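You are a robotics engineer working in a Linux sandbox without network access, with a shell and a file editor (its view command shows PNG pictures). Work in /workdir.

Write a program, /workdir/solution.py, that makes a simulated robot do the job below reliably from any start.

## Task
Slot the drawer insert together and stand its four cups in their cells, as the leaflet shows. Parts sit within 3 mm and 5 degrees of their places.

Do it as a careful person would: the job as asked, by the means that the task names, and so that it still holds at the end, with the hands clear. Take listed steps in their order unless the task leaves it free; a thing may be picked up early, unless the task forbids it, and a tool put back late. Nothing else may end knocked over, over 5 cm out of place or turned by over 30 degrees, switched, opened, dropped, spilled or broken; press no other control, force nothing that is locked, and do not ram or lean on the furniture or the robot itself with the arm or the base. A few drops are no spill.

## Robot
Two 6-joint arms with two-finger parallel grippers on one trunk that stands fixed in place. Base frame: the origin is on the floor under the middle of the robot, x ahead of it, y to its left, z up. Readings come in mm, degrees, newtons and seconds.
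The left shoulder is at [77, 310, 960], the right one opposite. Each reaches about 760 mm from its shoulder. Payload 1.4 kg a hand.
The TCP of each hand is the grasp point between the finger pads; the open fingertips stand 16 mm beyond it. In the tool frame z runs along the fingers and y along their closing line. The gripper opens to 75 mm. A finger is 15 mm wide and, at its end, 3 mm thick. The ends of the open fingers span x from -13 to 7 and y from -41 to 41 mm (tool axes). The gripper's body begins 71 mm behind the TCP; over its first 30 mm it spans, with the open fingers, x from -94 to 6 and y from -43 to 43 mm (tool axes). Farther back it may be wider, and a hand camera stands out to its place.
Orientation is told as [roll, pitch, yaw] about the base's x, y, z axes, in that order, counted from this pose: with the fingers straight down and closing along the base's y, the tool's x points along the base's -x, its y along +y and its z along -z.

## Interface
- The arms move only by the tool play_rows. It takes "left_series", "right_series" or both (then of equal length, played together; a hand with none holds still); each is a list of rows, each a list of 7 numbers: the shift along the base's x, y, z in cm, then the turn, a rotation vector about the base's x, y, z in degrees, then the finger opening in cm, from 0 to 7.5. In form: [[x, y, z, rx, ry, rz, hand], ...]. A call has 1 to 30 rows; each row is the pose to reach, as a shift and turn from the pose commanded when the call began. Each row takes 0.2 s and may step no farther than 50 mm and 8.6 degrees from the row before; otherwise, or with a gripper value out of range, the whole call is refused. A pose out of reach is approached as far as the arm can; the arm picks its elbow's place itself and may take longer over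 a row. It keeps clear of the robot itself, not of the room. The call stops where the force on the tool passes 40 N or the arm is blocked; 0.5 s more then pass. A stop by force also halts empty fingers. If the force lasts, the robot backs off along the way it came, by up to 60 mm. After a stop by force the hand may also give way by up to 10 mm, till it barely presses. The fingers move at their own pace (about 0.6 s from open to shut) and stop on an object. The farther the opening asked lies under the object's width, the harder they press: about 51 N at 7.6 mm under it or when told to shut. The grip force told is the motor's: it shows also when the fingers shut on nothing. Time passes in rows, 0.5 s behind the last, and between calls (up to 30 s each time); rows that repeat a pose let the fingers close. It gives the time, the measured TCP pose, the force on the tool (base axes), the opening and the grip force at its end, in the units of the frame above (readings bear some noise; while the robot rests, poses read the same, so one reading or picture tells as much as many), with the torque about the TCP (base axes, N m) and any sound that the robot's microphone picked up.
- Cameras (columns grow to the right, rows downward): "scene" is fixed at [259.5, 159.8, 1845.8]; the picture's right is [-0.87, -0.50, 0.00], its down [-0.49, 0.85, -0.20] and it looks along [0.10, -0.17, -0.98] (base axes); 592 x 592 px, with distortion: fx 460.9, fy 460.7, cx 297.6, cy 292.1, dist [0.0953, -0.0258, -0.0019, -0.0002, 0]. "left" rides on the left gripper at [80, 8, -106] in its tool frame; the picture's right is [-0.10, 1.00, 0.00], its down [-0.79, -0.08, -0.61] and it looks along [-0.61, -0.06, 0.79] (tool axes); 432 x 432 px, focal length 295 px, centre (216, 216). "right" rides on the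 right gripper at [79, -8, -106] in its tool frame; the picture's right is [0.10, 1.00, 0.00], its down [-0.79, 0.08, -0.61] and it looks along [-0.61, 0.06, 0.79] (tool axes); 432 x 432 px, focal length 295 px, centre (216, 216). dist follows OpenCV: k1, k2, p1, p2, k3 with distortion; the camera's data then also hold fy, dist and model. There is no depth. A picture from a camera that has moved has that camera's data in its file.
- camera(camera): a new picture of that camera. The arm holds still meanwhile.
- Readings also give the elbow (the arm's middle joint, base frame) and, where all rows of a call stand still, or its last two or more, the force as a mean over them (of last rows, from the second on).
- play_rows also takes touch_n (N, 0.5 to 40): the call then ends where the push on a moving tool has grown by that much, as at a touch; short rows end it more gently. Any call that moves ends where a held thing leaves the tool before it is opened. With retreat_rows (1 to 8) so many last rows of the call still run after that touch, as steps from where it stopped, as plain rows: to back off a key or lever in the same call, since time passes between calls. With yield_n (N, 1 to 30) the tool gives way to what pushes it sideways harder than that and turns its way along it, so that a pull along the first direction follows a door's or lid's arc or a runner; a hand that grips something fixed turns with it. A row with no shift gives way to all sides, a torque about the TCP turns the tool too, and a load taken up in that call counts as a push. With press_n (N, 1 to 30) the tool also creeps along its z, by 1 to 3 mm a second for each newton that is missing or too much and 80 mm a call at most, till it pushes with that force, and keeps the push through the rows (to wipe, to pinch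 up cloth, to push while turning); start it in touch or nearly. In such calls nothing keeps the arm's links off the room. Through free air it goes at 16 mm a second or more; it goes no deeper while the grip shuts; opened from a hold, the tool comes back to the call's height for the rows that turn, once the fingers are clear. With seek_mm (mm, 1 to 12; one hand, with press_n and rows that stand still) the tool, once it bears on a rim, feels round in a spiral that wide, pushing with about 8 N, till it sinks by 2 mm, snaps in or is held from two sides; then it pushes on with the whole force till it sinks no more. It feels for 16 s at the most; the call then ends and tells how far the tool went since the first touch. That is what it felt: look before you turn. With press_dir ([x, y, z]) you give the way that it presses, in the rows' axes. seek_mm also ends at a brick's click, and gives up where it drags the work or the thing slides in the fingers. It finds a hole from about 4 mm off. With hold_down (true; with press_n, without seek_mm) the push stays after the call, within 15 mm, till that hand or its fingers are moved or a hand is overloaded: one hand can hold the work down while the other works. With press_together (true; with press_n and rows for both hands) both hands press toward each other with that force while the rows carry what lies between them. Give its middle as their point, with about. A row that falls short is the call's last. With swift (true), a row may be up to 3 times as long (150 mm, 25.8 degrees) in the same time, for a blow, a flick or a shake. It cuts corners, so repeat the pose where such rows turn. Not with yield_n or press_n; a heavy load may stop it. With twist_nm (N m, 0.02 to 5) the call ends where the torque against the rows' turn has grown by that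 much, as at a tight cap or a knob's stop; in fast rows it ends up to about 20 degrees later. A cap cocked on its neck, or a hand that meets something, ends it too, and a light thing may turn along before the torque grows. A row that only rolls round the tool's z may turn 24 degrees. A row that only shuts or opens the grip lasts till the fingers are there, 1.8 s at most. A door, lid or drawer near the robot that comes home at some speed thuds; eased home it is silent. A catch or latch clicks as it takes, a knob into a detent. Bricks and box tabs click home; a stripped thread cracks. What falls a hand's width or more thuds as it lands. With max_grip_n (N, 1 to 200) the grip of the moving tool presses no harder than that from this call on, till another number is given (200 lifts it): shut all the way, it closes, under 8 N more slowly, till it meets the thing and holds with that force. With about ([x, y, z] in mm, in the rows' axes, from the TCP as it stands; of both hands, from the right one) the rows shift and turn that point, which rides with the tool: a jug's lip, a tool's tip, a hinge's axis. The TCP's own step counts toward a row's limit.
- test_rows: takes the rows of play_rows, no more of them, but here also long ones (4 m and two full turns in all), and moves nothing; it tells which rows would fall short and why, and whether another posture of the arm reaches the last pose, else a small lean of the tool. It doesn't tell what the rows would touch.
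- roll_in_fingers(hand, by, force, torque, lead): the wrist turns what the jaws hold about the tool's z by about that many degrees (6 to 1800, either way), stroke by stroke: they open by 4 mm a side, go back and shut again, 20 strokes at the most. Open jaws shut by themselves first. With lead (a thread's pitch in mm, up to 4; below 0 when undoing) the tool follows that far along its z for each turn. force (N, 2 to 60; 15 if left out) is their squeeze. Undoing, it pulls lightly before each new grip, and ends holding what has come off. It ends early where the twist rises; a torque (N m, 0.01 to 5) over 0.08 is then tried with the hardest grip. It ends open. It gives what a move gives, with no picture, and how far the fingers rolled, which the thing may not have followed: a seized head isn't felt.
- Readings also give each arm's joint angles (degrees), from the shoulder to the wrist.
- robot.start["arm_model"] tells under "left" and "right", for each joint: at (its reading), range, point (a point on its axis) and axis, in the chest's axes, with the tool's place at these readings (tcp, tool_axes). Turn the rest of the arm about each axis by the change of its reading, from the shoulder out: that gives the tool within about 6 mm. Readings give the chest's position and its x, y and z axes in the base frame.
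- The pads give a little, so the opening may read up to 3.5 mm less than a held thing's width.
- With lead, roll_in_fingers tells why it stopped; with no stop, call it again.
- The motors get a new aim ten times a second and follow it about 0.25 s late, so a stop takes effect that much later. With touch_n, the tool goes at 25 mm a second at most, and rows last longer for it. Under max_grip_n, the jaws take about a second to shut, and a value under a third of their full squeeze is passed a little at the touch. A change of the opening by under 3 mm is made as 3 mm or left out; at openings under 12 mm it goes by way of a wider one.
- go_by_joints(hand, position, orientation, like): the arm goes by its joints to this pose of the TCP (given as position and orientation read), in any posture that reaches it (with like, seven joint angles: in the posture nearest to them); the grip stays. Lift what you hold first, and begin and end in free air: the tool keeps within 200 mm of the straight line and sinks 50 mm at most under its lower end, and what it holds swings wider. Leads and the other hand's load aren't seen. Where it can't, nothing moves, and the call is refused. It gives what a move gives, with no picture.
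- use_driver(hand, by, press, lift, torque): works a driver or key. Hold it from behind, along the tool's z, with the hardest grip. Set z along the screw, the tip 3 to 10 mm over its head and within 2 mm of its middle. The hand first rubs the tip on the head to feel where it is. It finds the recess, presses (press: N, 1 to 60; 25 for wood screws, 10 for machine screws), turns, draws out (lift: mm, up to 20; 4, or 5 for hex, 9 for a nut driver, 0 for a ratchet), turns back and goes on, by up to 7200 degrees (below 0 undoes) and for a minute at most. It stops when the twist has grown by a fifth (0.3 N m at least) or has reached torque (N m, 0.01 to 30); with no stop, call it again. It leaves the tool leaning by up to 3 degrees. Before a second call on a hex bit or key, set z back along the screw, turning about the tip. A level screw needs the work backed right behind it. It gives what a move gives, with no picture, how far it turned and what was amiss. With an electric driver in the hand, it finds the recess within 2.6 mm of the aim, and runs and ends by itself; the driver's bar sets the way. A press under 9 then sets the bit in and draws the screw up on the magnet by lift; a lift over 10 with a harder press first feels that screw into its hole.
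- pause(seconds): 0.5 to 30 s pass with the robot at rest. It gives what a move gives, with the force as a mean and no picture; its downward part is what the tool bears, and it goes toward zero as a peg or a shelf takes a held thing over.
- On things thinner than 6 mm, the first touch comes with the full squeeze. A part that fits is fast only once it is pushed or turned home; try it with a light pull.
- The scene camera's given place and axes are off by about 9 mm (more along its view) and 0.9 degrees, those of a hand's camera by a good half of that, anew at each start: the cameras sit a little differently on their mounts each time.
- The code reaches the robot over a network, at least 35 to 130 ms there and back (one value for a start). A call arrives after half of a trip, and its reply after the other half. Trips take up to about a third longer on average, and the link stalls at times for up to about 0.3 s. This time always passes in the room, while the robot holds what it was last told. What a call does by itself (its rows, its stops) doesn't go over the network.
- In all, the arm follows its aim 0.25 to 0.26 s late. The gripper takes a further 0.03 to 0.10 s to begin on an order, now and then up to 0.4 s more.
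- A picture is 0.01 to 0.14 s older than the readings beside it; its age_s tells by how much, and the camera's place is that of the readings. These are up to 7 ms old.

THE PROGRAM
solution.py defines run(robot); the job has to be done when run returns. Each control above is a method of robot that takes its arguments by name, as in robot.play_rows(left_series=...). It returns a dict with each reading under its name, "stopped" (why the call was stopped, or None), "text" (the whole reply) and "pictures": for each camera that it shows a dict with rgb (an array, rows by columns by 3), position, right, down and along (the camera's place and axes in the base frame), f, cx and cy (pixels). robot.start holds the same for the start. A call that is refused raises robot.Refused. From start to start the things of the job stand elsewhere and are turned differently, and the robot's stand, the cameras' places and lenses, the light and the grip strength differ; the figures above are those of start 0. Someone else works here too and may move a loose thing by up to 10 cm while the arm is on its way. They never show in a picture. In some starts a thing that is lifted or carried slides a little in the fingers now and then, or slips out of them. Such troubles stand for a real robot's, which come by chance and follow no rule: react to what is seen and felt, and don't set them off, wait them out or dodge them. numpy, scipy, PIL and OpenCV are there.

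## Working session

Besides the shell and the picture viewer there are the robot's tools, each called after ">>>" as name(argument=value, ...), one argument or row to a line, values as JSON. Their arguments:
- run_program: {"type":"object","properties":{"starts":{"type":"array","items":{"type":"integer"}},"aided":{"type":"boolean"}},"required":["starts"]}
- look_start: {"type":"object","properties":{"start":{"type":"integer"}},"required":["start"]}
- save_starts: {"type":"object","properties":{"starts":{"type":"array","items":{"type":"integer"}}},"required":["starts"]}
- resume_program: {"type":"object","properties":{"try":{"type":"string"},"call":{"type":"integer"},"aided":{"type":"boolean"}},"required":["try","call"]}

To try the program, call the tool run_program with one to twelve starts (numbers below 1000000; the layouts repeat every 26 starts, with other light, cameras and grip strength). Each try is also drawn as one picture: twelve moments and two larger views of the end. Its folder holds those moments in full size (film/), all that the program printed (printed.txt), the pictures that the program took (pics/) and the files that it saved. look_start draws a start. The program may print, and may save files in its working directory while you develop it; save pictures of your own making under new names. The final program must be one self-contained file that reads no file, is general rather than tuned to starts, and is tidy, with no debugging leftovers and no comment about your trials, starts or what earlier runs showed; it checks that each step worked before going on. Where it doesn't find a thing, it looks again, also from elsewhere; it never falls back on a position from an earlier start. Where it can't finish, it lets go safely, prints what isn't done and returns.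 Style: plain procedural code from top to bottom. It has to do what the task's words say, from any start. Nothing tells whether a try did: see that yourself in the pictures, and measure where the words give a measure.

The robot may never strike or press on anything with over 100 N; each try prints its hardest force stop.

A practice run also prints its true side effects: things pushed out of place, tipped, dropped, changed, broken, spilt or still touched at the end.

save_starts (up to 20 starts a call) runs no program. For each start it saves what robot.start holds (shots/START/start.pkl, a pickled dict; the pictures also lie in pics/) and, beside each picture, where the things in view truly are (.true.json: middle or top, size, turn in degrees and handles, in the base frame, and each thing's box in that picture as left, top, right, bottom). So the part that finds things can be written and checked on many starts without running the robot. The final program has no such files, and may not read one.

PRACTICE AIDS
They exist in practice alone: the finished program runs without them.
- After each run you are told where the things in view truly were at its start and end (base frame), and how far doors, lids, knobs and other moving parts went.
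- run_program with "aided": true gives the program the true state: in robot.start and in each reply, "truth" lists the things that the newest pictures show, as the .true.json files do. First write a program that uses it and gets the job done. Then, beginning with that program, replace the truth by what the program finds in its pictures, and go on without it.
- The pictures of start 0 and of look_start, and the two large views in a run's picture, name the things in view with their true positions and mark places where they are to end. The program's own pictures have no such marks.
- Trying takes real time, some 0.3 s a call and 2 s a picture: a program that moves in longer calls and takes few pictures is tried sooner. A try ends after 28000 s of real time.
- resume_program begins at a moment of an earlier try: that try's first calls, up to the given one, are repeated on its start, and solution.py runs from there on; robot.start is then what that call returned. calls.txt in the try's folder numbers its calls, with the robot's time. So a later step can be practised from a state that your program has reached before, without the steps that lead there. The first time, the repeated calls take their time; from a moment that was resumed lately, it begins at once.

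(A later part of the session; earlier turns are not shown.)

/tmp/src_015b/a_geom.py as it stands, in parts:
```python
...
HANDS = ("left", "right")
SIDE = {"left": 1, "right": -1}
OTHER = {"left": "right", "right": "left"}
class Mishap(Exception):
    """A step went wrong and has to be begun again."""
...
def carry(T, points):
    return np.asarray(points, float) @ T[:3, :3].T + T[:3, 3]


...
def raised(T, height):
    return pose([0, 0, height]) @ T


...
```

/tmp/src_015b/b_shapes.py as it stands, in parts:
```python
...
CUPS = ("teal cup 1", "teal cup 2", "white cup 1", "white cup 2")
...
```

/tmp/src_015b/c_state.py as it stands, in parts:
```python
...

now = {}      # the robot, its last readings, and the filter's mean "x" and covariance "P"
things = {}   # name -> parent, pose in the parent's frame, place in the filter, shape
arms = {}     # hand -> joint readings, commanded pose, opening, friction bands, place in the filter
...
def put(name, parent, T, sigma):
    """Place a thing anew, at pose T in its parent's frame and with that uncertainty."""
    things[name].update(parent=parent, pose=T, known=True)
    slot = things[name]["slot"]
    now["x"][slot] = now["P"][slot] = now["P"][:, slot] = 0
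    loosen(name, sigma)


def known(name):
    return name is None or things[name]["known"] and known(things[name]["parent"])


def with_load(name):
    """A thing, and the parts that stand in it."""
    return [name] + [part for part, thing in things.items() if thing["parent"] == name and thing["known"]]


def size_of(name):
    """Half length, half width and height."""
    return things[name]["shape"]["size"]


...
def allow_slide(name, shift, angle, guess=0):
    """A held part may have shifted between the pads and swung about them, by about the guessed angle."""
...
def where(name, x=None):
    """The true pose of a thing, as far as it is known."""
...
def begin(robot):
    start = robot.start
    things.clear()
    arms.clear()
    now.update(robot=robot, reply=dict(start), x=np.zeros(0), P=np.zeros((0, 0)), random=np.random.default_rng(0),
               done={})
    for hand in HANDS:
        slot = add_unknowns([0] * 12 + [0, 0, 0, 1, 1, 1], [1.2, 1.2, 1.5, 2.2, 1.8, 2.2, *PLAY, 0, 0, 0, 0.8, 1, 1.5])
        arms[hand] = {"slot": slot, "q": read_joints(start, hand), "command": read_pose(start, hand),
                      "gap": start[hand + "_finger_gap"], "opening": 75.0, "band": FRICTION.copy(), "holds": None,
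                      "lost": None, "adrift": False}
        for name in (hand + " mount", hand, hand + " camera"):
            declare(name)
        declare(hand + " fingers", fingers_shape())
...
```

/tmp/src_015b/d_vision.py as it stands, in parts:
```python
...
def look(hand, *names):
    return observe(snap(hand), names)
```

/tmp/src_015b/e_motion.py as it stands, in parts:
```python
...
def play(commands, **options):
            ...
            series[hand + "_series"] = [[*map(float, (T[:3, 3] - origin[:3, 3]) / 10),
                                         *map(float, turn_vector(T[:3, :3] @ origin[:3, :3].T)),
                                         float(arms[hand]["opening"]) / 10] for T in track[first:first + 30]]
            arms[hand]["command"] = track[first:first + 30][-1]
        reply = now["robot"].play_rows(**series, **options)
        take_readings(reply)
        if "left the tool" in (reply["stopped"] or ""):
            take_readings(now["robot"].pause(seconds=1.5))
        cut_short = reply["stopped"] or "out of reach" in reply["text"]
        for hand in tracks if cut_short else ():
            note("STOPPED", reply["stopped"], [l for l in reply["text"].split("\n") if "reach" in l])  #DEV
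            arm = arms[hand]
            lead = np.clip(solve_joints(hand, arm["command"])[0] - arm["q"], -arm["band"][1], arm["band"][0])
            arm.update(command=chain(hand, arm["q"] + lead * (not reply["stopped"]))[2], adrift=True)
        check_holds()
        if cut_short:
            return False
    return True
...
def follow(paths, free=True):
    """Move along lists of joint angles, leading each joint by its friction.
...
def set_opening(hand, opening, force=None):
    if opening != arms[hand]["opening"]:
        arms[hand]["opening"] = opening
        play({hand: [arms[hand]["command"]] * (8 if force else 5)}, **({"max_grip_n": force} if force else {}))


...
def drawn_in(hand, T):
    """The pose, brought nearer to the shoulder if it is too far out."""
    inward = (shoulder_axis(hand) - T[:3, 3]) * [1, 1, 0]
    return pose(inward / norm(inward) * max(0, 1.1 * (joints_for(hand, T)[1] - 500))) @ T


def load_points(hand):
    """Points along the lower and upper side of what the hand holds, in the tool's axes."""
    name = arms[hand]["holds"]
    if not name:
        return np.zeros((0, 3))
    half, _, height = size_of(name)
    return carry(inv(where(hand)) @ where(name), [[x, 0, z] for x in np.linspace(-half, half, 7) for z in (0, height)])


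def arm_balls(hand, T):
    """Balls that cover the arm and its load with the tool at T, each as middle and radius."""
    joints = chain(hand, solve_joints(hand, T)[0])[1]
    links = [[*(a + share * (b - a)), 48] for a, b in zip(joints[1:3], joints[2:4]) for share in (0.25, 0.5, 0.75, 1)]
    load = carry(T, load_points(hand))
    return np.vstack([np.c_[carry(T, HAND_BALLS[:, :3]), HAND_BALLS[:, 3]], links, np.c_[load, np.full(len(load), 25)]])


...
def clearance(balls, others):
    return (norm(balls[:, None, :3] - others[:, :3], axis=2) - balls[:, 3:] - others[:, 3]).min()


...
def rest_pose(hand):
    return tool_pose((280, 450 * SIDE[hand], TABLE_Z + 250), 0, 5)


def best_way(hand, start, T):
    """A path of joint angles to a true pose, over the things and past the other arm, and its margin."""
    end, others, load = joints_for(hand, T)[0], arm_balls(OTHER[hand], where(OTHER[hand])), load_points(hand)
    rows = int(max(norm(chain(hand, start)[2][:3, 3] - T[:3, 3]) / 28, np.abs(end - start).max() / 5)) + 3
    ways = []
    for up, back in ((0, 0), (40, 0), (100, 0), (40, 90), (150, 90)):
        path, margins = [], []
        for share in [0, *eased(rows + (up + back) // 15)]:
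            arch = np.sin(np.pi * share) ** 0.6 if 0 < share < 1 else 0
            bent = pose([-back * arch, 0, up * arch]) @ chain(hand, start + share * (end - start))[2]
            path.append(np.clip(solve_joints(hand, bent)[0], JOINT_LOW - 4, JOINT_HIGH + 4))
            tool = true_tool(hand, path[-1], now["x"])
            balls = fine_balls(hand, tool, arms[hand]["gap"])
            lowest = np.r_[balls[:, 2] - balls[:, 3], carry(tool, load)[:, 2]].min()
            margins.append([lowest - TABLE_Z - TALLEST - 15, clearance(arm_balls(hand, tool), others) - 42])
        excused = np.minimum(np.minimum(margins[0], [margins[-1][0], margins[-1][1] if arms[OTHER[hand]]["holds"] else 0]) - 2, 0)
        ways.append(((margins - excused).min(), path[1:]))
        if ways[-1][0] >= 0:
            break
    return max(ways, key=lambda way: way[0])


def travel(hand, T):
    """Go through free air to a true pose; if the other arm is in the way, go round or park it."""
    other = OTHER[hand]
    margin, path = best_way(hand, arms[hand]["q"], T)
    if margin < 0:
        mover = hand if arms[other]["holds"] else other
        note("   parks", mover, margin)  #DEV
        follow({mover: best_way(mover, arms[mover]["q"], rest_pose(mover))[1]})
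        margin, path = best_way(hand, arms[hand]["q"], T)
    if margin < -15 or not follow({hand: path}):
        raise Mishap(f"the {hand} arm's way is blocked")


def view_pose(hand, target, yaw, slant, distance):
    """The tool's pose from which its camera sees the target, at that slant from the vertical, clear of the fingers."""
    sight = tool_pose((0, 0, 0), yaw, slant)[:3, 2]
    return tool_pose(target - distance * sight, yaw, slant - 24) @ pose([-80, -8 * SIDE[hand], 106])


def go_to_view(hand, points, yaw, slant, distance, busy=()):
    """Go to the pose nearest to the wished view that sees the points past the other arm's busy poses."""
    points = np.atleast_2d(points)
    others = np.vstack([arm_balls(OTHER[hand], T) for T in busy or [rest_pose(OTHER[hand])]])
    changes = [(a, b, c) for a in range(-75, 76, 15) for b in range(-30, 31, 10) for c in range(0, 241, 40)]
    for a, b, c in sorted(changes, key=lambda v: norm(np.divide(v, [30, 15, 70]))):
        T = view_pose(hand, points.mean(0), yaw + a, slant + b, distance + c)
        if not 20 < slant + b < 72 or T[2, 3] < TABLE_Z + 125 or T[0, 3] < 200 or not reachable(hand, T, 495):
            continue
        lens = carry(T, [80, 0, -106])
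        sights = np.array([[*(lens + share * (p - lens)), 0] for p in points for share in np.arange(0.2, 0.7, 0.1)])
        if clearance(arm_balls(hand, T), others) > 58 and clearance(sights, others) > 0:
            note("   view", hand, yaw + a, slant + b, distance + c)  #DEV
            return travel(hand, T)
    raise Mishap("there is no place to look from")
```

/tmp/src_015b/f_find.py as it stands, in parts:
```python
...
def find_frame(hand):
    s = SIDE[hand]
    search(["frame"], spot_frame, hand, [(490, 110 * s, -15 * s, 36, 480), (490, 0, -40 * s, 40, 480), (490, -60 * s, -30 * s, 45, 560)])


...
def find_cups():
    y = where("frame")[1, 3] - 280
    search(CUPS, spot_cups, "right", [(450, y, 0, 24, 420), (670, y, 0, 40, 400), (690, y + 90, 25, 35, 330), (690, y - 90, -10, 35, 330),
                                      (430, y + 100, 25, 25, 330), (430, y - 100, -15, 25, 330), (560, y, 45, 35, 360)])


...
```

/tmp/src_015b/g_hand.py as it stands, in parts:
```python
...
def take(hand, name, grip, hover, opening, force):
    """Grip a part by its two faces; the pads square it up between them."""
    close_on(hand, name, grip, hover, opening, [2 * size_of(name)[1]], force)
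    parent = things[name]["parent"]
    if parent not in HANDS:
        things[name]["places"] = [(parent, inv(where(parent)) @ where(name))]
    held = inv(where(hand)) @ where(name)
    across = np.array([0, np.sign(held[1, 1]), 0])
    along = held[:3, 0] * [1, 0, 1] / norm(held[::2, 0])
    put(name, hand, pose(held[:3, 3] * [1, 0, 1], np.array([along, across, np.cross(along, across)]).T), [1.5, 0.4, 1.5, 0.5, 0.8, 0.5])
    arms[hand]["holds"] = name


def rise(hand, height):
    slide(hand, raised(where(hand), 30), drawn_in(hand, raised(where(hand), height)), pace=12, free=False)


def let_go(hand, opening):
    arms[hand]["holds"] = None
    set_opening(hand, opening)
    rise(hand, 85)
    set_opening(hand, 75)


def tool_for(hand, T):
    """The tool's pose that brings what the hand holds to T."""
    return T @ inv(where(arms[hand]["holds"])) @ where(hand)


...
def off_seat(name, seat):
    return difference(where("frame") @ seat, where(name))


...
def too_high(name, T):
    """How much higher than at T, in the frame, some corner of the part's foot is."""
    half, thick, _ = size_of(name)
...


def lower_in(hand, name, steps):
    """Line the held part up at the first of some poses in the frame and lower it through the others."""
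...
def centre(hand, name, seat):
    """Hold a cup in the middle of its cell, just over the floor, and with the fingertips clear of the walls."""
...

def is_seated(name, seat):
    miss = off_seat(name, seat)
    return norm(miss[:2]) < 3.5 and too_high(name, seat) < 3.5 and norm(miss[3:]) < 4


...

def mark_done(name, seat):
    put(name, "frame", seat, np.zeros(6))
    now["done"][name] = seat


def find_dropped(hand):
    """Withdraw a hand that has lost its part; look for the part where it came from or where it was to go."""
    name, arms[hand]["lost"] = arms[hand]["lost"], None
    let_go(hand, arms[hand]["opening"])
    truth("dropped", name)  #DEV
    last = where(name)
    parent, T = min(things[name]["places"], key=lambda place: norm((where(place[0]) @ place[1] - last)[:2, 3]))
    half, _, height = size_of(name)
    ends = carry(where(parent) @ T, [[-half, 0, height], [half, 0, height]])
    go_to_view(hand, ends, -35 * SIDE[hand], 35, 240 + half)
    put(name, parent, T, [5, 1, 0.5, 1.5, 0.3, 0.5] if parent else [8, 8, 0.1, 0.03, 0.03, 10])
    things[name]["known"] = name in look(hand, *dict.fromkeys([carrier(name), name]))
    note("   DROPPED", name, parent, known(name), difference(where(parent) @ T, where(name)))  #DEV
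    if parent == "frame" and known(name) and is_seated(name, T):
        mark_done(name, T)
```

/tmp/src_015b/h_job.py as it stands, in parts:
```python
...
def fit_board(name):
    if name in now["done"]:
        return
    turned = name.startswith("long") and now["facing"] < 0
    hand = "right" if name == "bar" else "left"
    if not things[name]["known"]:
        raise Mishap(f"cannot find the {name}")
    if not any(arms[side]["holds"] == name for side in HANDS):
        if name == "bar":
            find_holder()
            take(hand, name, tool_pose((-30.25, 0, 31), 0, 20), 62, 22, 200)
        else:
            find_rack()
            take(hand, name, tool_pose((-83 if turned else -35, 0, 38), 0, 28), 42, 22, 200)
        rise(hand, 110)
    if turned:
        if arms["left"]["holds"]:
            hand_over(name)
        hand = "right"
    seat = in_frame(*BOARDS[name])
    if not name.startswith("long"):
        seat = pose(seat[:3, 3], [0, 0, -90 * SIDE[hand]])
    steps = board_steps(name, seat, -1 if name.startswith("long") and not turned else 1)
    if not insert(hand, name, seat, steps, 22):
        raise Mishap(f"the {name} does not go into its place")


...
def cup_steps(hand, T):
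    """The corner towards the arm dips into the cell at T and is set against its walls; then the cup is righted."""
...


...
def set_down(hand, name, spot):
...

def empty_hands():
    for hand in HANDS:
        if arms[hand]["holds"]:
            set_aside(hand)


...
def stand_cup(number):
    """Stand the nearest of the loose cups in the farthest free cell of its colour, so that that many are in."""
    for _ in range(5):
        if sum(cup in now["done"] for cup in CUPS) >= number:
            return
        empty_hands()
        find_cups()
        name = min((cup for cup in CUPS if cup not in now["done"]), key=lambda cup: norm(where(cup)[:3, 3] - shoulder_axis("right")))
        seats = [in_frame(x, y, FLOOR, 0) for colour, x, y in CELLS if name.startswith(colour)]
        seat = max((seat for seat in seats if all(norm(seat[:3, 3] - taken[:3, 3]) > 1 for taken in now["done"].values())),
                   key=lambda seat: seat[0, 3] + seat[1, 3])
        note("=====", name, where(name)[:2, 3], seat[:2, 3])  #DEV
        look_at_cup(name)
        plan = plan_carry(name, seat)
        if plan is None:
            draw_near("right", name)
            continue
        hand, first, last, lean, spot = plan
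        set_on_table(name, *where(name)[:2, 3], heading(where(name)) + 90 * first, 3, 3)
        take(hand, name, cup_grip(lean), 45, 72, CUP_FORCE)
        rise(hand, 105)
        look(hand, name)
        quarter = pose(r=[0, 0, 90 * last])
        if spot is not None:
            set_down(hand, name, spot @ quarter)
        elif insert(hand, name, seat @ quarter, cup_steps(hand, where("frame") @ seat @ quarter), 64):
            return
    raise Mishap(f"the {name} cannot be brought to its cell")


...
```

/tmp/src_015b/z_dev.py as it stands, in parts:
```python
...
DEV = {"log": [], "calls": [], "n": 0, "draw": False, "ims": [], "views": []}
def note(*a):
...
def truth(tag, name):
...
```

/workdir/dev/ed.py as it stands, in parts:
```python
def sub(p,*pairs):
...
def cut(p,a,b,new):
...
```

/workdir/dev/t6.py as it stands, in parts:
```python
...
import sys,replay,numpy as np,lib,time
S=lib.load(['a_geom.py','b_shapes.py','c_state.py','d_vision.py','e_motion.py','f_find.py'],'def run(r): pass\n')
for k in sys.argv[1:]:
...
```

```bash
cd /workdir && python3 - <<'E'
import sys; sys.path.insert(0,'dev')
from ed import *
sub('c_state.py',('''               done={})''','''               done={}, berth=80)'''),
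 ('''now = {}      # the robot, its last readings, and the filter's mean "x" and covariance "P"''',
  '''now = {}      # the robot, its last readings, the filter's mean "x" and covariance "P", the "berth" between the arms'''))
sub('e_motion.py',
('''        cut_short = reply["stopped"] or "out of reach" in reply["text"]
''','''        if "other arm" in reply["text"]:
            now["berth"] = min(now["berth"] + 8, 120)
        cut_short = reply["stopped"] or "out of reach" in reply["text"]
'''),
('''clearance(arm_balls(hand, tool), others) - 42])''','''clearance(arm_balls(hand, tool), others) + 28 - now["berth"]])'''),
('''others) > 58 and''','''others) > now["berth"] and'''))
cut('e_motion.py','def travel(','def view_pose','''def travel(hand, T):
    """Go through free air to a true pose; if the other arm is in the way, go round or park it."""
    mover = hand if arms[OTHER[hand]]["holds"] else OTHER[hand]
    for stopped_before in (False, True):
        margin, path = best_way(hand, arms[hand]["q"], T)
        if margin < 0 or stopped_before:
            note("   parks", mover, margin)  #DEV
            follow({mover: best_way(mover, arms[mover]["q"], rest_pose(mover))[1]})
            margin, path = best_way(hand, arms[hand]["q"], T)
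        if margin > -20 and follow({hand: path}):
            return
    raise Mishap(f"the {hand} arm's way is blocked")


''')
sub('g_hand.py',
('''    if parent not in HANDS:
        things[name]["places"] = [(parent, inv(where(parent)) @ where(name))]
''','''    if parent != "frame":
        things[name]["grip"] = hand, raised(grip, 2), hover, opening, force
    if parent not in (*HANDS, "frame"):
        things[name]["places"] = [(parent, inv(where(parent)) @ where(name))]
'''),
('''def let_go(hand, opening):''','''def take_again(name):
    """Lift out a part that sits badly in the frame, by the grip that brought it there."""
    hand, *grip = things[name]["grip"]
    note("   AGAIN", name)  #DEV
    find_frame(hand)
    take(hand, name, *grip)
    rise(hand, 100)


def let_go(hand, opening):'''))
cut('g_hand.py','def is_seated(','def mark_done','''def is_seated(name, seat, within):
    miss = off_seat(name, seat)
    return norm(miss[:2]) < within and too_high(name, seat) < within + 0.5 and norm(miss[3:]) < 4


def top_ends(name, T):
    half, _, height = size_of(name)
    return carry(T, [[-half, 0, height + 5], [half, 0, height + 5]])


def bring_over(hand, name, seat, askew):
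    """Carry the held part over its seat, and the other hand's camera to where it sees both."""
    watcher, half = OTHER[hand], size_of(name)[0]
    find_frame(watcher)
    high, low = (drawn_in(hand, tool_for(hand, raised(where("frame") @ seat, lift))) for lift in (100 - seat[2, 3], 0))
    travel(hand, high)
    yaw = -SIDE[watcher] * (askew + (20 if abs(seat[1, 0]) > 0.5 else 75))
    go_to_view(watcher, top_ends(name, where("frame") @ seat), yaw, 50, 240 + half / 2, [high, low])
    allow_slide(name, 3, 100 / half + 1)
    things["frame"]["known"] = "frame" in look(watcher, "frame", name) + look(hand, "frame", name)
    return known("frame")


def release(hand, name, seat, opening, within):
    """Let go of a part in its seat and measure it there, if in doubt from more sides. True if it sits well."""
    if name in CUPS:
        centre(hand, name, seat)
        note("   tilt", off_seat(name, seat)[3:], "tool", (inv(where("frame")) @ where(hand))[:2, 1]); truth("held", name); arms[hand]["holds"] = None; set_opening(hand, opening); truth("open", name)  #DEV
    put(name, "frame", seat, [2.5, 2.5, 0.5, 0.3, 0.3, 1] if name in CUPS else [1, 1, 1.5, 0.7, 0.5, 0.5])
    let_go(hand, opening)
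    if name in CUPS: truth("risen", name)  #DEV
    seen = False
    for viewer, yaw in ((OTHER[hand], None), (hand, 40), (OTHER[hand], 40)):
        if yaw:
            go_to_view(viewer, top_ends(name, where(name)), -yaw * SIDE[viewer], 35, 220 + size_of(name)[0])
        seen |= name in look(viewer, "frame", name)
        note("   SEAT" if yaw is None else "   AGAIN seat", name, seat[:3, :3] @ off_seat(name, seat)[:3], off_seat(name, seat)[3:], seen)  #DEV
        if seen and is_seated(name, seat, within):
            return True
    things[name]["known"] = seen
    if not seen:
        raise Mishap(f"the {name} did not stay in its place")
    return False


def insert(hand, name, seat, steps, opening):
    """Put the held part into its seat by some poses on the way. Begin anew if it catches or then sits badly."""
    things[name]["places"][1:] = [("frame", seat)]
    for attempt in range(4):
        if not arms[hand]["holds"]:
            take_again(name)
        if not bring_over(hand, name, seat, 20 * (attempt % 2)):
            continue
        if not lower_in(hand, name, [seat @ step for step in steps]):
            note("   NOT IN")  #DEV
            rise(hand, max(30, 90 - seat[2, 3] - off_seat(name, seat)[2]))
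        elif release(hand, name, seat, opening, 2.5 + 0.3 * attempt):
            return mark_done(name, seat)
    raise Mishap(f"the {name} does not go into its place")


''')
sub('g_hand.py',
('''    half, _, height = size_of(name)
    ends = carry(where(parent) @ T, [[-half, 0, height], [half, 0, height]])
    go_to_view(hand, ends, -35 * SIDE[hand], 35, 240 + half)
''','''    go_to_view(hand, top_ends(name, where(parent) @ T), -35 * SIDE[hand], 35, 240 + size_of(name)[0])
'''),
('is_seated(name, T):','is_seated(name, T, 2.2):'))
sub('h_job.py',
('''    if not any(arms[side]["holds"] == name for side in HANDS):
''','''    if things[name]["parent"] in ("rack", "holder"):
'''),
('''    if not insert(hand, name, seat, steps, 22):
        raise Mishap(f"the {name} does not go into its place")
''','''    insert(hand, name, seat, steps, 22)
'''),
('''        empty_hands()
        find_cups()
''','''        for cup in with_load("frame"):
            if cup in CUPS and cup not in now["done"]:
                take_again(cup)
        empty_hands()
        find_cups()
'''),
('''        if spot is not None:
            set_down(hand, name, spot @ quarter)
        elif insert(hand, name, seat @ quarter, cup_steps(hand, where("frame") @ seat @ quarter), 64):
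            return
''','''        if spot is None:
            return insert(hand, name, seat @ quarter, cup_steps(hand, where("frame") @ seat @ quarter), 64)
        set_down(hand, name, spot @ quarter)
'''))
E
python3 dev/build.py && python3 dev/lint.py; python3 dev/lg.py 15_120 15 30; for a in "107 66 75" "108 392 402" "119 288 298" "120 66 73" "120 392 401" "120 416 425" "120 450 459" "122 55 63" "122 195 203"; do set -- $a; echo "-- $1"; python3 dev/lg.py 15_$1 $2 $3 | grep -v TRUTH | cut -c1-120; done
```

```text
1746 lines
shadows centre in true_tool
shadows rise in edge_strength
unused ['os']
twice ['run'] longest line 205
21 grip frame [-0.01 -0.18 -0.83 -0.02 -0.09 -0.08] gap 11.90 59.30
24 STOPPED None ["left hand out of reach, approached as far as the arm can: row 1 (row 1: the arm can't take that pose from this posture; short by 0.0 mm
26 view left -40 42 380
28 frame [3.54 3.44 0. 0. 0. 0.56]
28 ===== fit_board short 1
-- 107
68 step [-7.86 -4.03 -3.5 -1.3 1.36 -0.06] high -0.5 F [-11.5 8.6 -0.9]
71 step [-6.02 -2.44 5.49 -0.34 2.16 0.85] high 10.1 F [ 3.9 -2.4 3. ]
71 NOT IN
73 view right 40 50 341.00
-- 108
393 step [-0.13 0.46 1.09 0.12 -0.32 -0.05] high 1.3 F [ 5.3 5.7 -1.4]
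397 step [ 2.29 0.12 2.94 0.46 -0.8 -0.01] high 3.5 F [-7.8 -6.5 -0.9]
400 step [ 3.9 2.54 7.6 0.59 -0.89 0.09] high 8.3 F [-1.4 -1.6 2.2]
400 NOT IN
402 view left -95 70 332.95
-- 119
290 step [-3.31 -0.98 2.04 -0.09 0.31 -0.31] high 2.7 F [-4.5 -5.4 0.3]
293 step [-2.04 0.25 -0.24 -0.83 0.68 0.01] high 1.2 F [ 4. 4.8 -1.8]
296 step [ 0.08 0.46 7.03 -0.42 -0.27 0.18] high 7.6 F [-0.8 -1.2 5.8]
296 NOT IN
298 view left -40 60 338.50
-- 120
68 step [ 0.79 0.21 0.18 -0.36 0.25 -0.01] high 0.7 F [ 7.9 -4. -0.8]
71 step [ 1. 0.3 7.7 -0.31 0.01 -0.06] high 7.7 F [-0.5 0. 1.9]
71 NOT IN
73 view right 55 50 341.00
-- 120
393 step [ 1.41 -0.09 4.07 -0.2 -0.24 0.03] high 4.3 F [-2.6 -1.1 1.5]
396 step [ 1.05 -0.88 0.13 -0.15 -0.26 -0.26] high 0.3 F [ 8.7 -0.5 -0.5]
399 step [ 0.74 7.76 12.96 1.61 -0.89 0.32] high 14.1 F [-4.2 0.7 1.1]
399 NOT IN
401 view right 55 60 292.95
-- 120
417 step [ 1.92 -0.26 3.35 -0.5 -0.43 -0.04] high 3.8 F [0.1 0.8 3.1]
420 step [ 0.75 0.07 -0.88 0.24 0.81 -0.63] high -0.4 F [ 8.9 -0.3 -2. ]
423 step [-0.58 1.64 7.29 -0.48 -0.61 0.59] high 7.8 F [-10.8 0. -0.3]
423 NOT IN
425 view right 35 50 332.95
-- 120
451 step [ 0.5 0.83 2.44 -0.18 -0.25 0.18] high 2.6 F [-1.4 1.5 2.2]
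454 step [ 2.26 0.74 -1.39 -0.31 -0.36 0.08] high -1.1 F [ 8.6 -0.2 -2.6]
457 step [-0.19 4.58 9.07 0.95 -0.21 0.22] high 9.6 F [-9.7 0.8 0.6]
457 NOT IN
458 parks right -113.44
-- 122
55 step [-0.37 -1.05 2.24 -0.15 0.22 0.11] high 2.7 F [ 9.4 -4.6 0.1]
58 step [-1.8 1.62 6.26 0.15 0.15 -0.05] high 6.6 F [-10.6 7.4 0.3]
61 step [ 0.34 2.04 9.15 0.53 -0.35 0.33] high 9.9 F [ 5.2 -2.8 0.5]
61 NOT IN
63 view right 40 60 341.00
-- 122
195 step [ 0. 0.39 0.83 0.16 -0.11 0.16] high 1.1 F [-0.5 -0.1 2.1]
198 step [ 2.4 0.9 0.4 -0. -0.02 0.17] high 0.5 F [ 6.3 -7.8 -1.2]
201 step [ 0.96 -0.39 6.43 0.28 -1.12 -0.03] high 9.2 F [-6.9 8.5 1. ]
201 NOT IN
203 view right 95 60 351.00
```

>>> run_program(
  starts=[133,147,151,141,155,130,131,132,137,138,139,140],
  aided=true,
)

```text
start 133: the program ran to its end; ended at 1074 s after 750 calls; force stops 0; side effects: none; picture: runs/016_start133/film.png
truly, at the start (base frame, mm): insert frame middle [499.0, -97.0, 768.0], turned -93.0 degrees; short divider middle [525.0, 179.0, 765.0], turned 0.0 degrees; short divider middle [525.0, 111.0, 765.0], turned 0.0 degrees; long divider middle [525.0, 213.0, 765.0], turned 0.0 degrees; long divider middle [525.0, 145.0, 765.0], turned 0.0 degrees; long divider middle [525.0, 77.0, 765.0], turned 0.0 degrees; walnut rest bar middle [525.0, -260.0, 757.0], turned 0.0 degrees; teal insert cup middle [689.0, -347.0, 773.0], turned 77.0 degrees; white insert cup middle [354.0, -297.0, 773.0], turned -14.0 degrees; white insert cup middle [517.0, -360.0, 773.0], turned -175.0 degrees; teal insert cup middle [410.0, -392.0, 773.0], turned 84.0 degrees; brown mailer left inner wall middle [490.0, -498.0, 741.0], turned to 0.0 degrees (shut 90.0, open 0.0); brown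 mailer left wall top middle [490.0, -533.0, 741.0], turned to 0.0 degrees (shut 90.0, open 0.0); brown mailer left outer wall middle [490.0, -569.0, 741.0], turned to 0.0 degrees (shut 90.0, open 0.0)
truly, at the end (base frame, mm): insert frame middle [473.0, -94.0, 768.0], turned -92.0 degrees; short divider middle [489.0, -95.0, 771.0], turned -92.0 degrees; short divider middle [552.0, -97.0, 771.0], turned -92.0 degrees; long divider middle [476.0, -34.0, 771.0], turned -2.0 degrees; long divider middle [474.0, -94.0, 771.0], turned -2.0 degrees; long divider middle [472.0, -155.0, 771.0], turned -2.0 degrees; walnut rest bar middle [404.0, -92.0, 789.0], turned 88.0 degrees; teal insert cup middle [519.0, -186.0, 779.0], turned 88.0 degrees; white insert cup middle [582.0, -128.0, 779.0], turned -1.0 degrees; white insert cup middle [521.0, -64.0, 779.0], turned 178.0 degrees; teal insert cup middle [586.0, -7.0, 779.0], turned 88.0 degrees; brown mailer left front ear middle [397.0, -578.0, 741.0], turned to -0.0 degrees (shut 90.0, open 0.0); brown mailer left inner wall middle [490.0, -498.0, 741.0], turned to 0.0 degrees (shut 90.0, open 0.0); brown mailer left wall top middle [490.0, -533.0, 741.0], turned to 0.0 degrees (shut 90.0, open 0.0); brown mailer left outer wall middle [490.0, -569.0, 741.0], turned to 0.0 degrees (shut 90.0, open 0.0); brown mailer front wall middle [396.0, -700.0, 741.0], turned to 0.0 degrees (shut 90.0, open 0.0)
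truly, parts that move: brown mailer left inner wall turns from 90 (shut) to 0 (open) degrees: 0 at the start, 0 to 0 on the way, 0 at the end; brown mailer left wall top turns from 90 (shut) to 0 (open) degrees: 0 at the start, 0 to 0 on the way, 0 at the end; brown mailer left outer wall turns from 90 (shut) to 0 (open) degrees: 0 at the start, 0 to 0 on the way, 0 at the end; brown mailer left front ear turns from 90 (shut) to 0 (open) degrees: -0 at the start, -0 to -0 on the way, -0 at the end; brown mailer left back ear turns from 90 (shut) to 0 (open) degrees: 0 at the start, 0 to 0 on the way, 0 at the end; brown mailer front wall turns from 90 (shut) to 0 (open) degrees: 0 at the start, 0 to 0 on the way, 0 at the end; brown mailer left lid wing turns from 90 (shut) to 0 (open) degrees: 0 at the start, 0 to 0 on the way, 0 at the end
All dividers, the bar and the cups are in their places.

start 147: the program ran to its end; ended at 1641 s after 1173 calls; force stops 0; side effects: none; picture: runs/016_start147/film.png
truly, at the start (base frame, mm): insert frame middle [530.0, -74.0, 768.0], turned -91.0 degrees; short divider middle [525.0, 179.0, 765.0], turned 0.0 degrees; short divider middle [525.0, 111.0, 765.0], turned 0.0 degrees; long divider middle [525.0, 213.0, 765.0], turned 0.0 degrees; long divider middle [525.0, 145.0, 765.0], turned 0.0 degrees; long divider middle [525.0, 77.0, 765.0], turned 0.0 degrees; walnut rest bar middle [525.0, -260.0, 757.0], turned 0.0 degrees; teal insert cup middle [691.0, -402.0, 773.0], turned 120.0 degrees; white insert cup middle [407.0, -323.0, 773.0], turned -90.0 degrees; white insert cup middle [660.0, -315.0, 773.0], turned -114.0 degrees; teal insert cup middle [550.0, -339.0, 773.0], turned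 -91.0 degrees; brown mailer left inner wall middle [490.0, -498.0, 741.0], turned to 0.0 degrees (shut 90.0, open 0.0); brown mailer left wall top middle [490.0, -533.0, 741.0], turned to 0.0 degrees (shut 90.0, open 0.0); brown mailer left outer wall middle [490.0, -569.0, 741.0], turned to 0.0 degrees (shut 90.0, open 0.0)
truly, at the end (base frame, mm): insert frame middle [507.0, -95.0, 768.0], turned -91.0 degrees; short divider middle [522.0, -95.0, 771.0], turned -91.0 degrees; short divider middle [585.0, -96.0, 771.0], turned -91.0 degrees; long divider middle [508.0, -34.0, 771.0], turned -1.0 degrees; long divider middle [507.0, -95.0, 771.0], turned -1.0 degrees; long divider middle [506.0, -155.0, 771.0], turned -1.0 degrees; walnut rest bar middle [438.0, -93.0, 789.0], turned 89.0 degrees; teal insert cup middle [552.0, -187.0, 779.0], turned 89.0 degrees; white insert cup middle [613.0, -128.0, 779.0], turned -91.0 degrees; white insert cup middle [554.0, -65.0, 779.0], turned -91.0 degrees; teal insert cup middle [619.0, -6.0, 779.0], turned -92.0 degrees; brown mailer left front ear middle [397.0, -578.0, 741.0], turned to -0.0 degrees (shut 90.0, open 0.0); brown mailer left inner wall middle [490.0, -498.0, 741.0], turned to 0.0 degrees (shut 90.0, open 0.0); brown mailer left wall top middle [490.0, -533.0, 741.0], turned to 0.0 degrees (shut 90.0, open 0.0); brown mailer left outer wall middle [490.0, -569.0, 741.0], turned to 0.0 degrees (shut 90.0, open 0.0); brown mailer front wall middle [396.0, -700.0, 741.0], turned to 0.0 degrees (shut 90.0, open 0.0)
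truly, parts that move: brown mailer left inner wall turns from 90 (shut) to 0 (open) degrees: 0 at the start, 0 to 0 on the way, 0 at the end; brown mailer left wall top turns from 90 (shut) to 0 (open) degrees: 0 at the start, 0 to 0 on the way, 0 at the end; brown mailer left outer wall turns from 90 (shut) to 0 (open) degrees: 0 at the start, 0 to 0 on the way, 0 at the end; brown mailer left front ear turns from 90 (shut) to 0 (open) degrees: -0 at the start, -0 to -0 on the way, -0 at the end; brown mailer left back ear turns from 90 (shut) to 0 (open) degrees: 0 at the start, 0 to 0 on the way, 0 at the end; brown mailer front wall turns from 90 (shut) to 0 (open) degrees: 0 at the start, 0 to 0 on the way, 0 at the end; brown mailer left lid wing turns from 90 (shut) to 0 (open) degrees: 0 at the start, 0 to 0 on the way, 0 at the end
All dividers, the bar and the cups are in their places.

start 151: the program ran to its end; ended at 873 s after 576 calls; force stops 0; side effects: none; picture: runs/016_start151/film.png
truly, at the start (base frame, mm): insert frame middle [552.0, -92.0, 768.0], turned -93.0 degrees; short divider middle [525.0, 179.0, 765.0], turned 0.0 degrees; short divider middle [525.0, 111.0, 765.0], turned 0.0 degrees; long divider middle [525.0, 213.0, 765.0], turned 0.0 degrees; long divider middle [525.0, 145.0, 765.0], turned 0.0 degrees; long divider middle [525.0, 77.0, 765.0], turned 0.0 degrees; walnut rest bar middle [525.0, -260.0, 757.0], turned 0.0 degrees; teal insert cup middle [406.0, -383.0, 773.0], turned 12.0 degrees; white insert cup middle [675.0, -438.0, 773.0], turned 41.0 degrees; white insert cup middle [488.0, -336.0, 773.0], turned -89.0 degrees; teal insert cup middle [630.0, -318.0, 773.0], turned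 59.0 degrees; brown mailer left inner wall middle [490.0, -498.0, 741.0], turned to 0.0 degrees (shut 90.0, open 0.0); brown mailer left wall top middle [490.0, -533.0, 741.0], turned to 0.0 degrees (shut 90.0, open 0.0); brown mailer left front ear middle [397.0, -578.0, 741.0], turned to -0.0 degrees (shut 90.0, open 0.0); brown mailer left outer wall middle [490.0, -569.0, 741.0], turned to 0.0 degrees (shut 90.0, open 0.0); brown mailer left back ear middle [582.0, -578.0, 741.0], turned to 0.0 degrees (shut 90.0, open 0.0)
truly, at the end (base frame, mm): insert frame middle [532.0, -94.0, 768.0], turned -91.0 degrees; short divider middle [547.0, -94.0, 771.0], turned -91.0 degrees; short divider middle [610.0, -96.0, 771.0], turned -91.0 degrees; long divider middle [532.0, -34.0, 771.0], turned -1.0 degrees; long divider middle [531.0, -94.0, 771.0], turned -1.0 degrees; long divider middle [530.0, -155.0, 771.0], turned -1.0 degrees; walnut rest bar middle [462.0, -93.0, 789.0], turned 89.0 degrees; teal insert cup middle [644.0, -5.0, 779.0], turned -2.0 degrees; white insert cup middle [579.0, -66.0, 779.0], turned 88.0 degrees; white insert cup middle [640.0, -127.0, 779.0], turned -91.0 degrees; teal insert cup middle [578.0, -185.0, 779.0], turned 89.0 degrees; brown mailer left front ear middle [397.0, -578.0, 741.0], turned to -0.0 degrees (shut 90.0, open 0.0); brown mailer left inner wall middle [490.0, -498.0, 741.0], turned to 0.0 degrees (shut 90.0, open 0.0); brown mailer left wall top middle [490.0, -533.0, 741.0], turned to 0.0 degrees (shut 90.0, open 0.0); brown mailer left outer wall middle [490.0, -569.0, 741.0], turned to 0.0 degrees (shut 90.0, open 0.0); brown mailer front wall middle [396.0, -700.0, 741.0], turned to 0.0 degrees (shut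 90.0, open 0.0)
truly, parts that move: brown mailer left inner wall turns from 90 (shut) to 0 (open) degrees: 0 at the start, 0 to 0 on the way, 0 at the end; brown mailer left wall top turns from 90 (shut) to 0 (open) degrees: 0 at the start, 0 to 0 on the way, 0 at the end; brown mailer left front ear turns from 90 (shut) to 0 (open) degrees: -0 at the start, -0 to -0 on the way, -0 at the end; brown mailer left outer wall turns from 90 (shut) to 0 (open) degrees: 0 at the start, 0 to 0 on the way, 0 at the end; brown mailer left back ear turns from 90 (shut) to 0 (open) degrees: 0 at the start, 0 to 0 on the way, 0 at the end; brown mailer front wall turns from 90 (shut) to 0 (open) degrees: 0 at the start, 0 to 0 on the way, 0 at the end; brown mailer left lid wing turns from 90 (shut) to 0 (open) degrees: 0 at the start, 0 to 0 on the way, 0 at the end
All dividers, the bar and the cups are in their places.

start 141: the program ran to its end; ended at 1038 s after 657 calls; force stops 0; side effects: none; picture: runs/016_start141/film.png
truly, at the start (base frame, mm): insert frame middle [539.0, -50.0, 768.0], turned 87.0 degrees; short divider middle [525.0, 229.0, 765.0], turned 0.0 degrees; short divider middle [525.0, 161.0, 765.0], turned 0.0 degrees; long divider middle [525.0, 263.0, 765.0], turned 0.0 degrees; long divider middle [525.0, 195.0, 765.0], turned 0.0 degrees; long divider middle [525.0, 127.0, 765.0], turned 0.0 degrees; walnut rest bar middle [525.0, -210.0, 757.0], turned 0.0 degrees; teal insert cup middle [385.0, -343.0, 773.0], turned -105.0 degrees; white insert cup middle [362.0, -242.0, 773.0], turned -4.0 degrees; white insert cup middle [766.0, -288.0, 773.0], turned 163.0 degrees; teal insert cup middle [582.0, -298.0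, 773.0], turned -94.0 degrees; brown mailer left inner wall middle [490.0, -448.0, 741.0], turned to 0.0 degrees (shut 90.0, open 0.0); brown mailer left wall top middle [490.0, -483.0, 741.0], turned to 0.0 degrees (shut 90.0, open 0.0); brown mailer left outer wall middle [490.0, -519.0, 741.0], turned to 0.0 degrees (shut 90.0, open 0.0); brown mailer left back ear middle [582.0, -528.0, 741.0], turned to 0.0 degrees (shut 90.0, open 0.0)
truly, at the end (base frame, mm): insert frame middle [518.0, -41.0, 768.0], turned 90.0 degrees; short divider middle [503.0, -41.0, 771.0], turned -90.0 degrees; short divider middle [440.0, -41.0, 771.0], turned -90.0 degrees; long divider middle [518.0, -101.0, 771.0], turned 180.0 degrees; long divider middle [518.0, -41.0, 771.0], turned 180.0 degrees; long divider middle [518.0, 19.0, 771.0], turned 180.0 degrees; walnut rest bar middle [588.0, -41.0, 789.0], turned 90.0 degrees; teal insert cup middle [472.0, 51.0, 779.0], turned 0.0 degrees; white insert cup middle [473.0, -71.0, 779.0], turned 0.0 degrees; white insert cup middle [409.0, -10.0, 779.0], turned -90.0 degrees; teal insert cup middle [407.0, -133.0, 779.0], turned -91.0 degrees; brown mailer left front ear middle [397.0, -528.0, 741.0], turned to -0.0 degrees (shut 90.0, open 0.0); brown mailer left inner wall middle [490.0, -448.0, 741.0], turned to 0.0 degrees (shut 90.0, open 0.0); brown mailer left wall top middle [490.0, -483.0, 741.0], turned to 0.0 degrees (shut 90.0, open 0.0); brown mailer left outer wall middle [490.0, -519.0, 741.0], turned to 0.0 degrees (shut 90.0, open 0.0); brown mailer front wall middle [396.0, -650.0, 741.0], turned to 0.0 degrees (shut 90.0, open 0.0)
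truly, parts that move: brown mailer left inner wall turns from 90 (shut) to 0 (open) degrees: 0 at the start, 0 to 0 on the way, 0 at the end; brown mailer left wall top turns from 90 (shut) to 0 (open) degrees: 0 at the start, 0 to 0 on the way, 0 at the end; brown mailer left outer wall turns from 90 (shut) to 0 (open) degrees: 0 at the start, 0 to 0 on the way, 0 at the end; brown mailer left back ear turns from 90 (shut) to 0 (open) degrees: 0 at the start, 0 to 0 on the way, 0 at the end; brown mailer left front ear turns from 90 (shut) to 0 (open) degrees: -0 at the start, -0 to -0 on the way, -0 at the end; brown mailer left lid wing turns from 90 (shut) to 0 (open) degrees: 0 at the start, 0 to 0 on the way, 0 at the end; brown mailer front wall turns from 90 (shut) to 0 (open) degrees: 0 at the start, 0 to 0 on the way, 0 at the end
All dividers, the bar and the cups are in their places.

start 155: the program ran to its end; ended at 1081 s after 658 calls; force stops 0; side effects: none; picture: runs/016_start155/film.png
truly, at the start (base frame, mm): insert frame middle [552.0, 7.0, 768.0], turned 94.0 degrees; short divider middle [525.0, 279.0, 765.0], turned 0.0 degrees; short divider middle [525.0, 211.0, 765.0], turned 0.0 degrees; long divider middle [525.0, 313.0, 765.0], turned 0.0 degrees; long divider middle [525.0, 245.0, 765.0], turned 0.0 degrees; long divider middle [525.0, 177.0, 765.0], turned 0.0 degrees; walnut rest bar middle [525.0, -160.0, 757.0], turned 0.0 degrees; teal insert cup middle [497.0, -250.0, 773.0], turned -179.0 degrees; white insert cup middle [396.0, -213.0, 773.0], turned -101.0 degrees; white insert cup middle [691.0, -205.0, 773.0], turned 103.0 degrees; teal insert cup middle [649.0, -336.0, 773.0], turned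 -113.0 degrees; brown mailer left front ear middle [397.0, -478.0, 741.0], turned to -0.0 degrees (shut 90.0, open 0.0); brown mailer front wall middle [396.0, -600.0, 741.0], turned to 0.0 degrees (shut 90.0, open 0.0); brown mailer left outer wall middle [490.0, -469.0, 741.0], turned to 0.0 degrees (shut 90.0, open 0.0); brown mailer left wall top middle [490.0, -433.0, 741.0], turned to 0.0 degrees (shut 90.0, open 0.0); brown mailer left inner wall middle [490.0, -398.0, 741.0], turned to 0.0 degrees (shut 90.0, open 0.0)
truly, at the end (base frame, mm): insert frame middle [528.0, 5.0, 768.0], turned 90.0 degrees; short divider middle [513.0, 5.0, 771.0], turned -90.0 degrees; short divider middle [450.0, 5.0, 771.0], turned -90.0 degrees; long divider middle [528.0, -56.0, 771.0], turned -180.0 degrees; long divider middle [528.0, 4.0, 771.0], turned -180.0 degrees; long divider middle [528.0, 65.0, 771.0], turned -180.0 degrees; walnut rest bar middle [598.0, 5.0, 789.0], turned 90.0 degrees; teal insert cup middle [482.0, 97.0, 779.0], turned -90.0 degrees; white insert cup middle [482.0, -25.0, 779.0], turned -90.0 degrees; white insert cup middle [420.0, 35.0, 779.0], turned 180.0 degrees; teal insert cup middle [419.0, -85.0, 779.0], turned -91.0 degrees; brown mailer left front ear middle [397.0, -478.0, 741.0], turned to -0.0 degrees (shut 90.0, open 0.0); brown mailer front wall middle [396.0, -600.0, 741.0], turned to 0.0 degrees (shut 90.0, open 0.0); brown mailer left wall top middle [490.0, -433.0, 741.0], turned to 0.0 degrees (shut 90.0, open 0.0); brown mailer left outer wall middle [490.0, -469.0, 741.0], turned to 0.0 degrees (shut 90.0, open 0.0); brown mailer left inner wall middle [490.0, -398.0, 741.0], turned to 0.0 degrees (shut 90.0, open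 0.0)
truly, parts that move: brown mailer left front ear turns from 90 (shut) to 0 (open) degrees: -0 at the start, -0 to -0 on the way, -0 at the end; brown mailer front wall turns from 90 (shut) to 0 (open) degrees: 0 at the start, 0 to 0 on the way, 0 at the end; brown mailer left outer wall turns from 90 (shut) to 0 (open) degrees: 0 at the start, 0 to 0 on the way, 0 at the end; brown mailer left wall top turns from 90 (shut) to 0 (open) degrees: 0 at the start, 0 to 0 on the way, 0 at the end; brown mailer left inner wall turns from 90 (shut) to 0 (open) degrees: 0 at the start, 0 to 0 on the way, 0 at the end; brown mailer left back ear turns from 90 (shut) to 0 (open) degrees: 0 at the start, 0 to 0 on the way, 0 at the end; brown mailer left lid wing turns from 90 (shut) to 0 (open) degrees: 0 at the start, 0 to 0 on the way, 0 at the end
All dividers, the bar and the cups are in their places.

start 130: the program ran to its end; ended at 886 s after 576 calls; force stops 0; side effects: none; picture: runs/016_start130/film.png
truly, at the start (base frame, mm): insert frame middle [520.0, 0.0, 768.0], turned -91.0 degrees; short divider middle [525.0, 279.0, 765.0], turned 0.0 degrees; short divider middle [525.0, 211.0, 765.0], turned 0.0 degrees; long divider middle [525.0, 313.0, 765.0], turned 0.0 degrees; long divider middle [525.0, 245.0, 765.0], turned 0.0 degrees; long divider middle [525.0, 177.0, 765.0], turned 0.0 degrees; walnut rest bar middle [525.0, -160.0, 757.0], turned 0.0 degrees; teal insert cup middle [720.0, -299.0, 773.0], turned -161.0 degrees; white insert cup middle [365.0, -224.0, 773.0], turned 28.0 degrees; white insert cup middle [454.0, -305.0, 773.0], turned -87.0 degrees; teal insert cup middle [371.0, -310.0, 773.0],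 turned -159.0 degrees; brown mailer left front ear middle [397.0, -478.0, 741.0], turned to -0.0 degrees (shut 90.0, open 0.0); brown mailer front wall middle [396.0, -600.0, 741.0], turned to 0.0 degrees (shut 90.0, open 0.0); brown mailer left outer wall middle [490.0, -469.0, 741.0], turned to 0.0 degrees (shut 90.0, open 0.0); brown mailer left wall top middle [490.0, -433.0, 741.0], turned to 0.0 degrees (shut 90.0, open 0.0); brown mailer left inner wall middle [490.0, -398.0, 741.0], turned to 0.0 degrees (shut 90.0, open 0.0)
truly, at the end (base frame, mm): insert frame middle [496.0, 8.0, 768.0], turned -91.0 degrees; short divider middle [510.0, 8.0, 771.0], turned -91.0 degrees; short divider middle [573.0, 7.0, 771.0], turned -91.0 degrees; long divider middle [496.0, 69.0, 771.0], turned -1.0 degrees; long divider middle [495.0, 8.0, 771.0], turned -1.0 degrees; long divider middle [494.0, -53.0, 771.0], turned -1.0 degrees; walnut rest bar middle [426.0, 9.0, 789.0], turned 89.0 degrees; teal insert cup middle [542.0, -84.0, 779.0], turned 179.0 degrees; white insert cup middle [604.0, -23.0, 779.0], turned -1.0 degrees; white insert cup middle [543.0, 38.0, 779.0], turned -91.0 degrees; teal insert cup middle [607.0, 97.0, 779.0], turned -90.0 degrees; brown mailer left front ear middle [397.0, -478.0, 741.0], turned to -0.0 degrees (shut 90.0, open 0.0); brown mailer front wall middle [396.0, -600.0, 741.0], turned to 0.0 degrees (shut 90.0, open 0.0); brown mailer left wall top middle [490.0, -433.0, 741.0], turned to 0.0 degrees (shut 90.0, open 0.0); brown mailer left outer wall middle [490.0, -469.0, 741.0], turned to 0.0 degrees (shut 90.0, open 0.0); brown mailer left inner wall middle [490.0, -398.0, 741.0], turned to 0.0 degrees (shut 90.0, open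 0.0)
truly, parts that move: brown mailer left front ear turns from 90 (shut) to 0 (open) degrees: -0 at the start, -0 to -0 on the way, -0 at the end; brown mailer front wall turns from 90 (shut) to 0 (open) degrees: 0 at the start, 0 to 0 on the way, 0 at the end; brown mailer left outer wall turns from 90 (shut) to 0 (open) degrees: 0 at the start, 0 to 0 on the way, 0 at the end; brown mailer left wall top turns from 90 (shut) to 0 (open) degrees: 0 at the start, 0 to 0 on the way, 0 at the end; brown mailer left inner wall turns from 90 (shut) to 0 (open) degrees: 0 at the start, 0 to 0 on the way, 0 at the end; brown mailer left back ear turns from 90 (shut) to 0 (open) degrees: 0 at the start, 0 to 0 on the way, 0 at the end; brown mailer left lid wing turns from 90 (shut) to 0 (open) degrees: 0 at the start, 0 to 0 on the way, 0 at the end
All dividers, the bar and the cups are in their places.

start 131: the program ran to its end; ended at 856 s after 558 calls; force stops 0; side effects: none; picture: runs/016_start131/film.png
truly, at the start (base frame, mm): insert frame middle [545.0, 61.0, 768.0], turned -91.0 degrees; short divider middle [525.0, 329.0, 765.0], turned 0.0 degrees; short divider middle [525.0, 261.0, 765.0], turned 0.0 degrees; long divider middle [525.0, 363.0, 765.0], turned 0.0 degrees; long divider middle [525.0, 295.0, 765.0], turned 0.0 degrees; long divider middle [525.0, 227.0, 765.0], turned 0.0 degrees; walnut rest bar middle [525.0, -110.0, 757.0], turned 0.0 degrees; teal insert cup middle [376.0, -276.0, 773.0], turned 129.0 degrees; white insert cup middle [424.0, -176.0, 773.0], turned -85.0 degrees; white insert cup middle [582.0, -165.0, 773.0], turned -134.0 degrees; teal insert cup middle [537.0, -255.0, 773.0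], turned 2.0 degrees; brown mailer left front ear middle [397.0, -428.0, 741.0], turned to -0.0 degrees (shut 90.0, open 0.0); brown mailer front wall middle [396.0, -550.0, 741.0], turned to 0.0 degrees (shut 90.0, open 0.0); brown mailer left outer wall middle [490.0, -419.0, 741.0], turned to 0.0 degrees (shut 90.0, open 0.0); brown mailer left wall top middle [490.0, -383.0, 741.0], turned to 0.0 degrees (shut 90.0, open 0.0); brown mailer middle [490.0, -550.0, 741.0], turned -90.0 degrees
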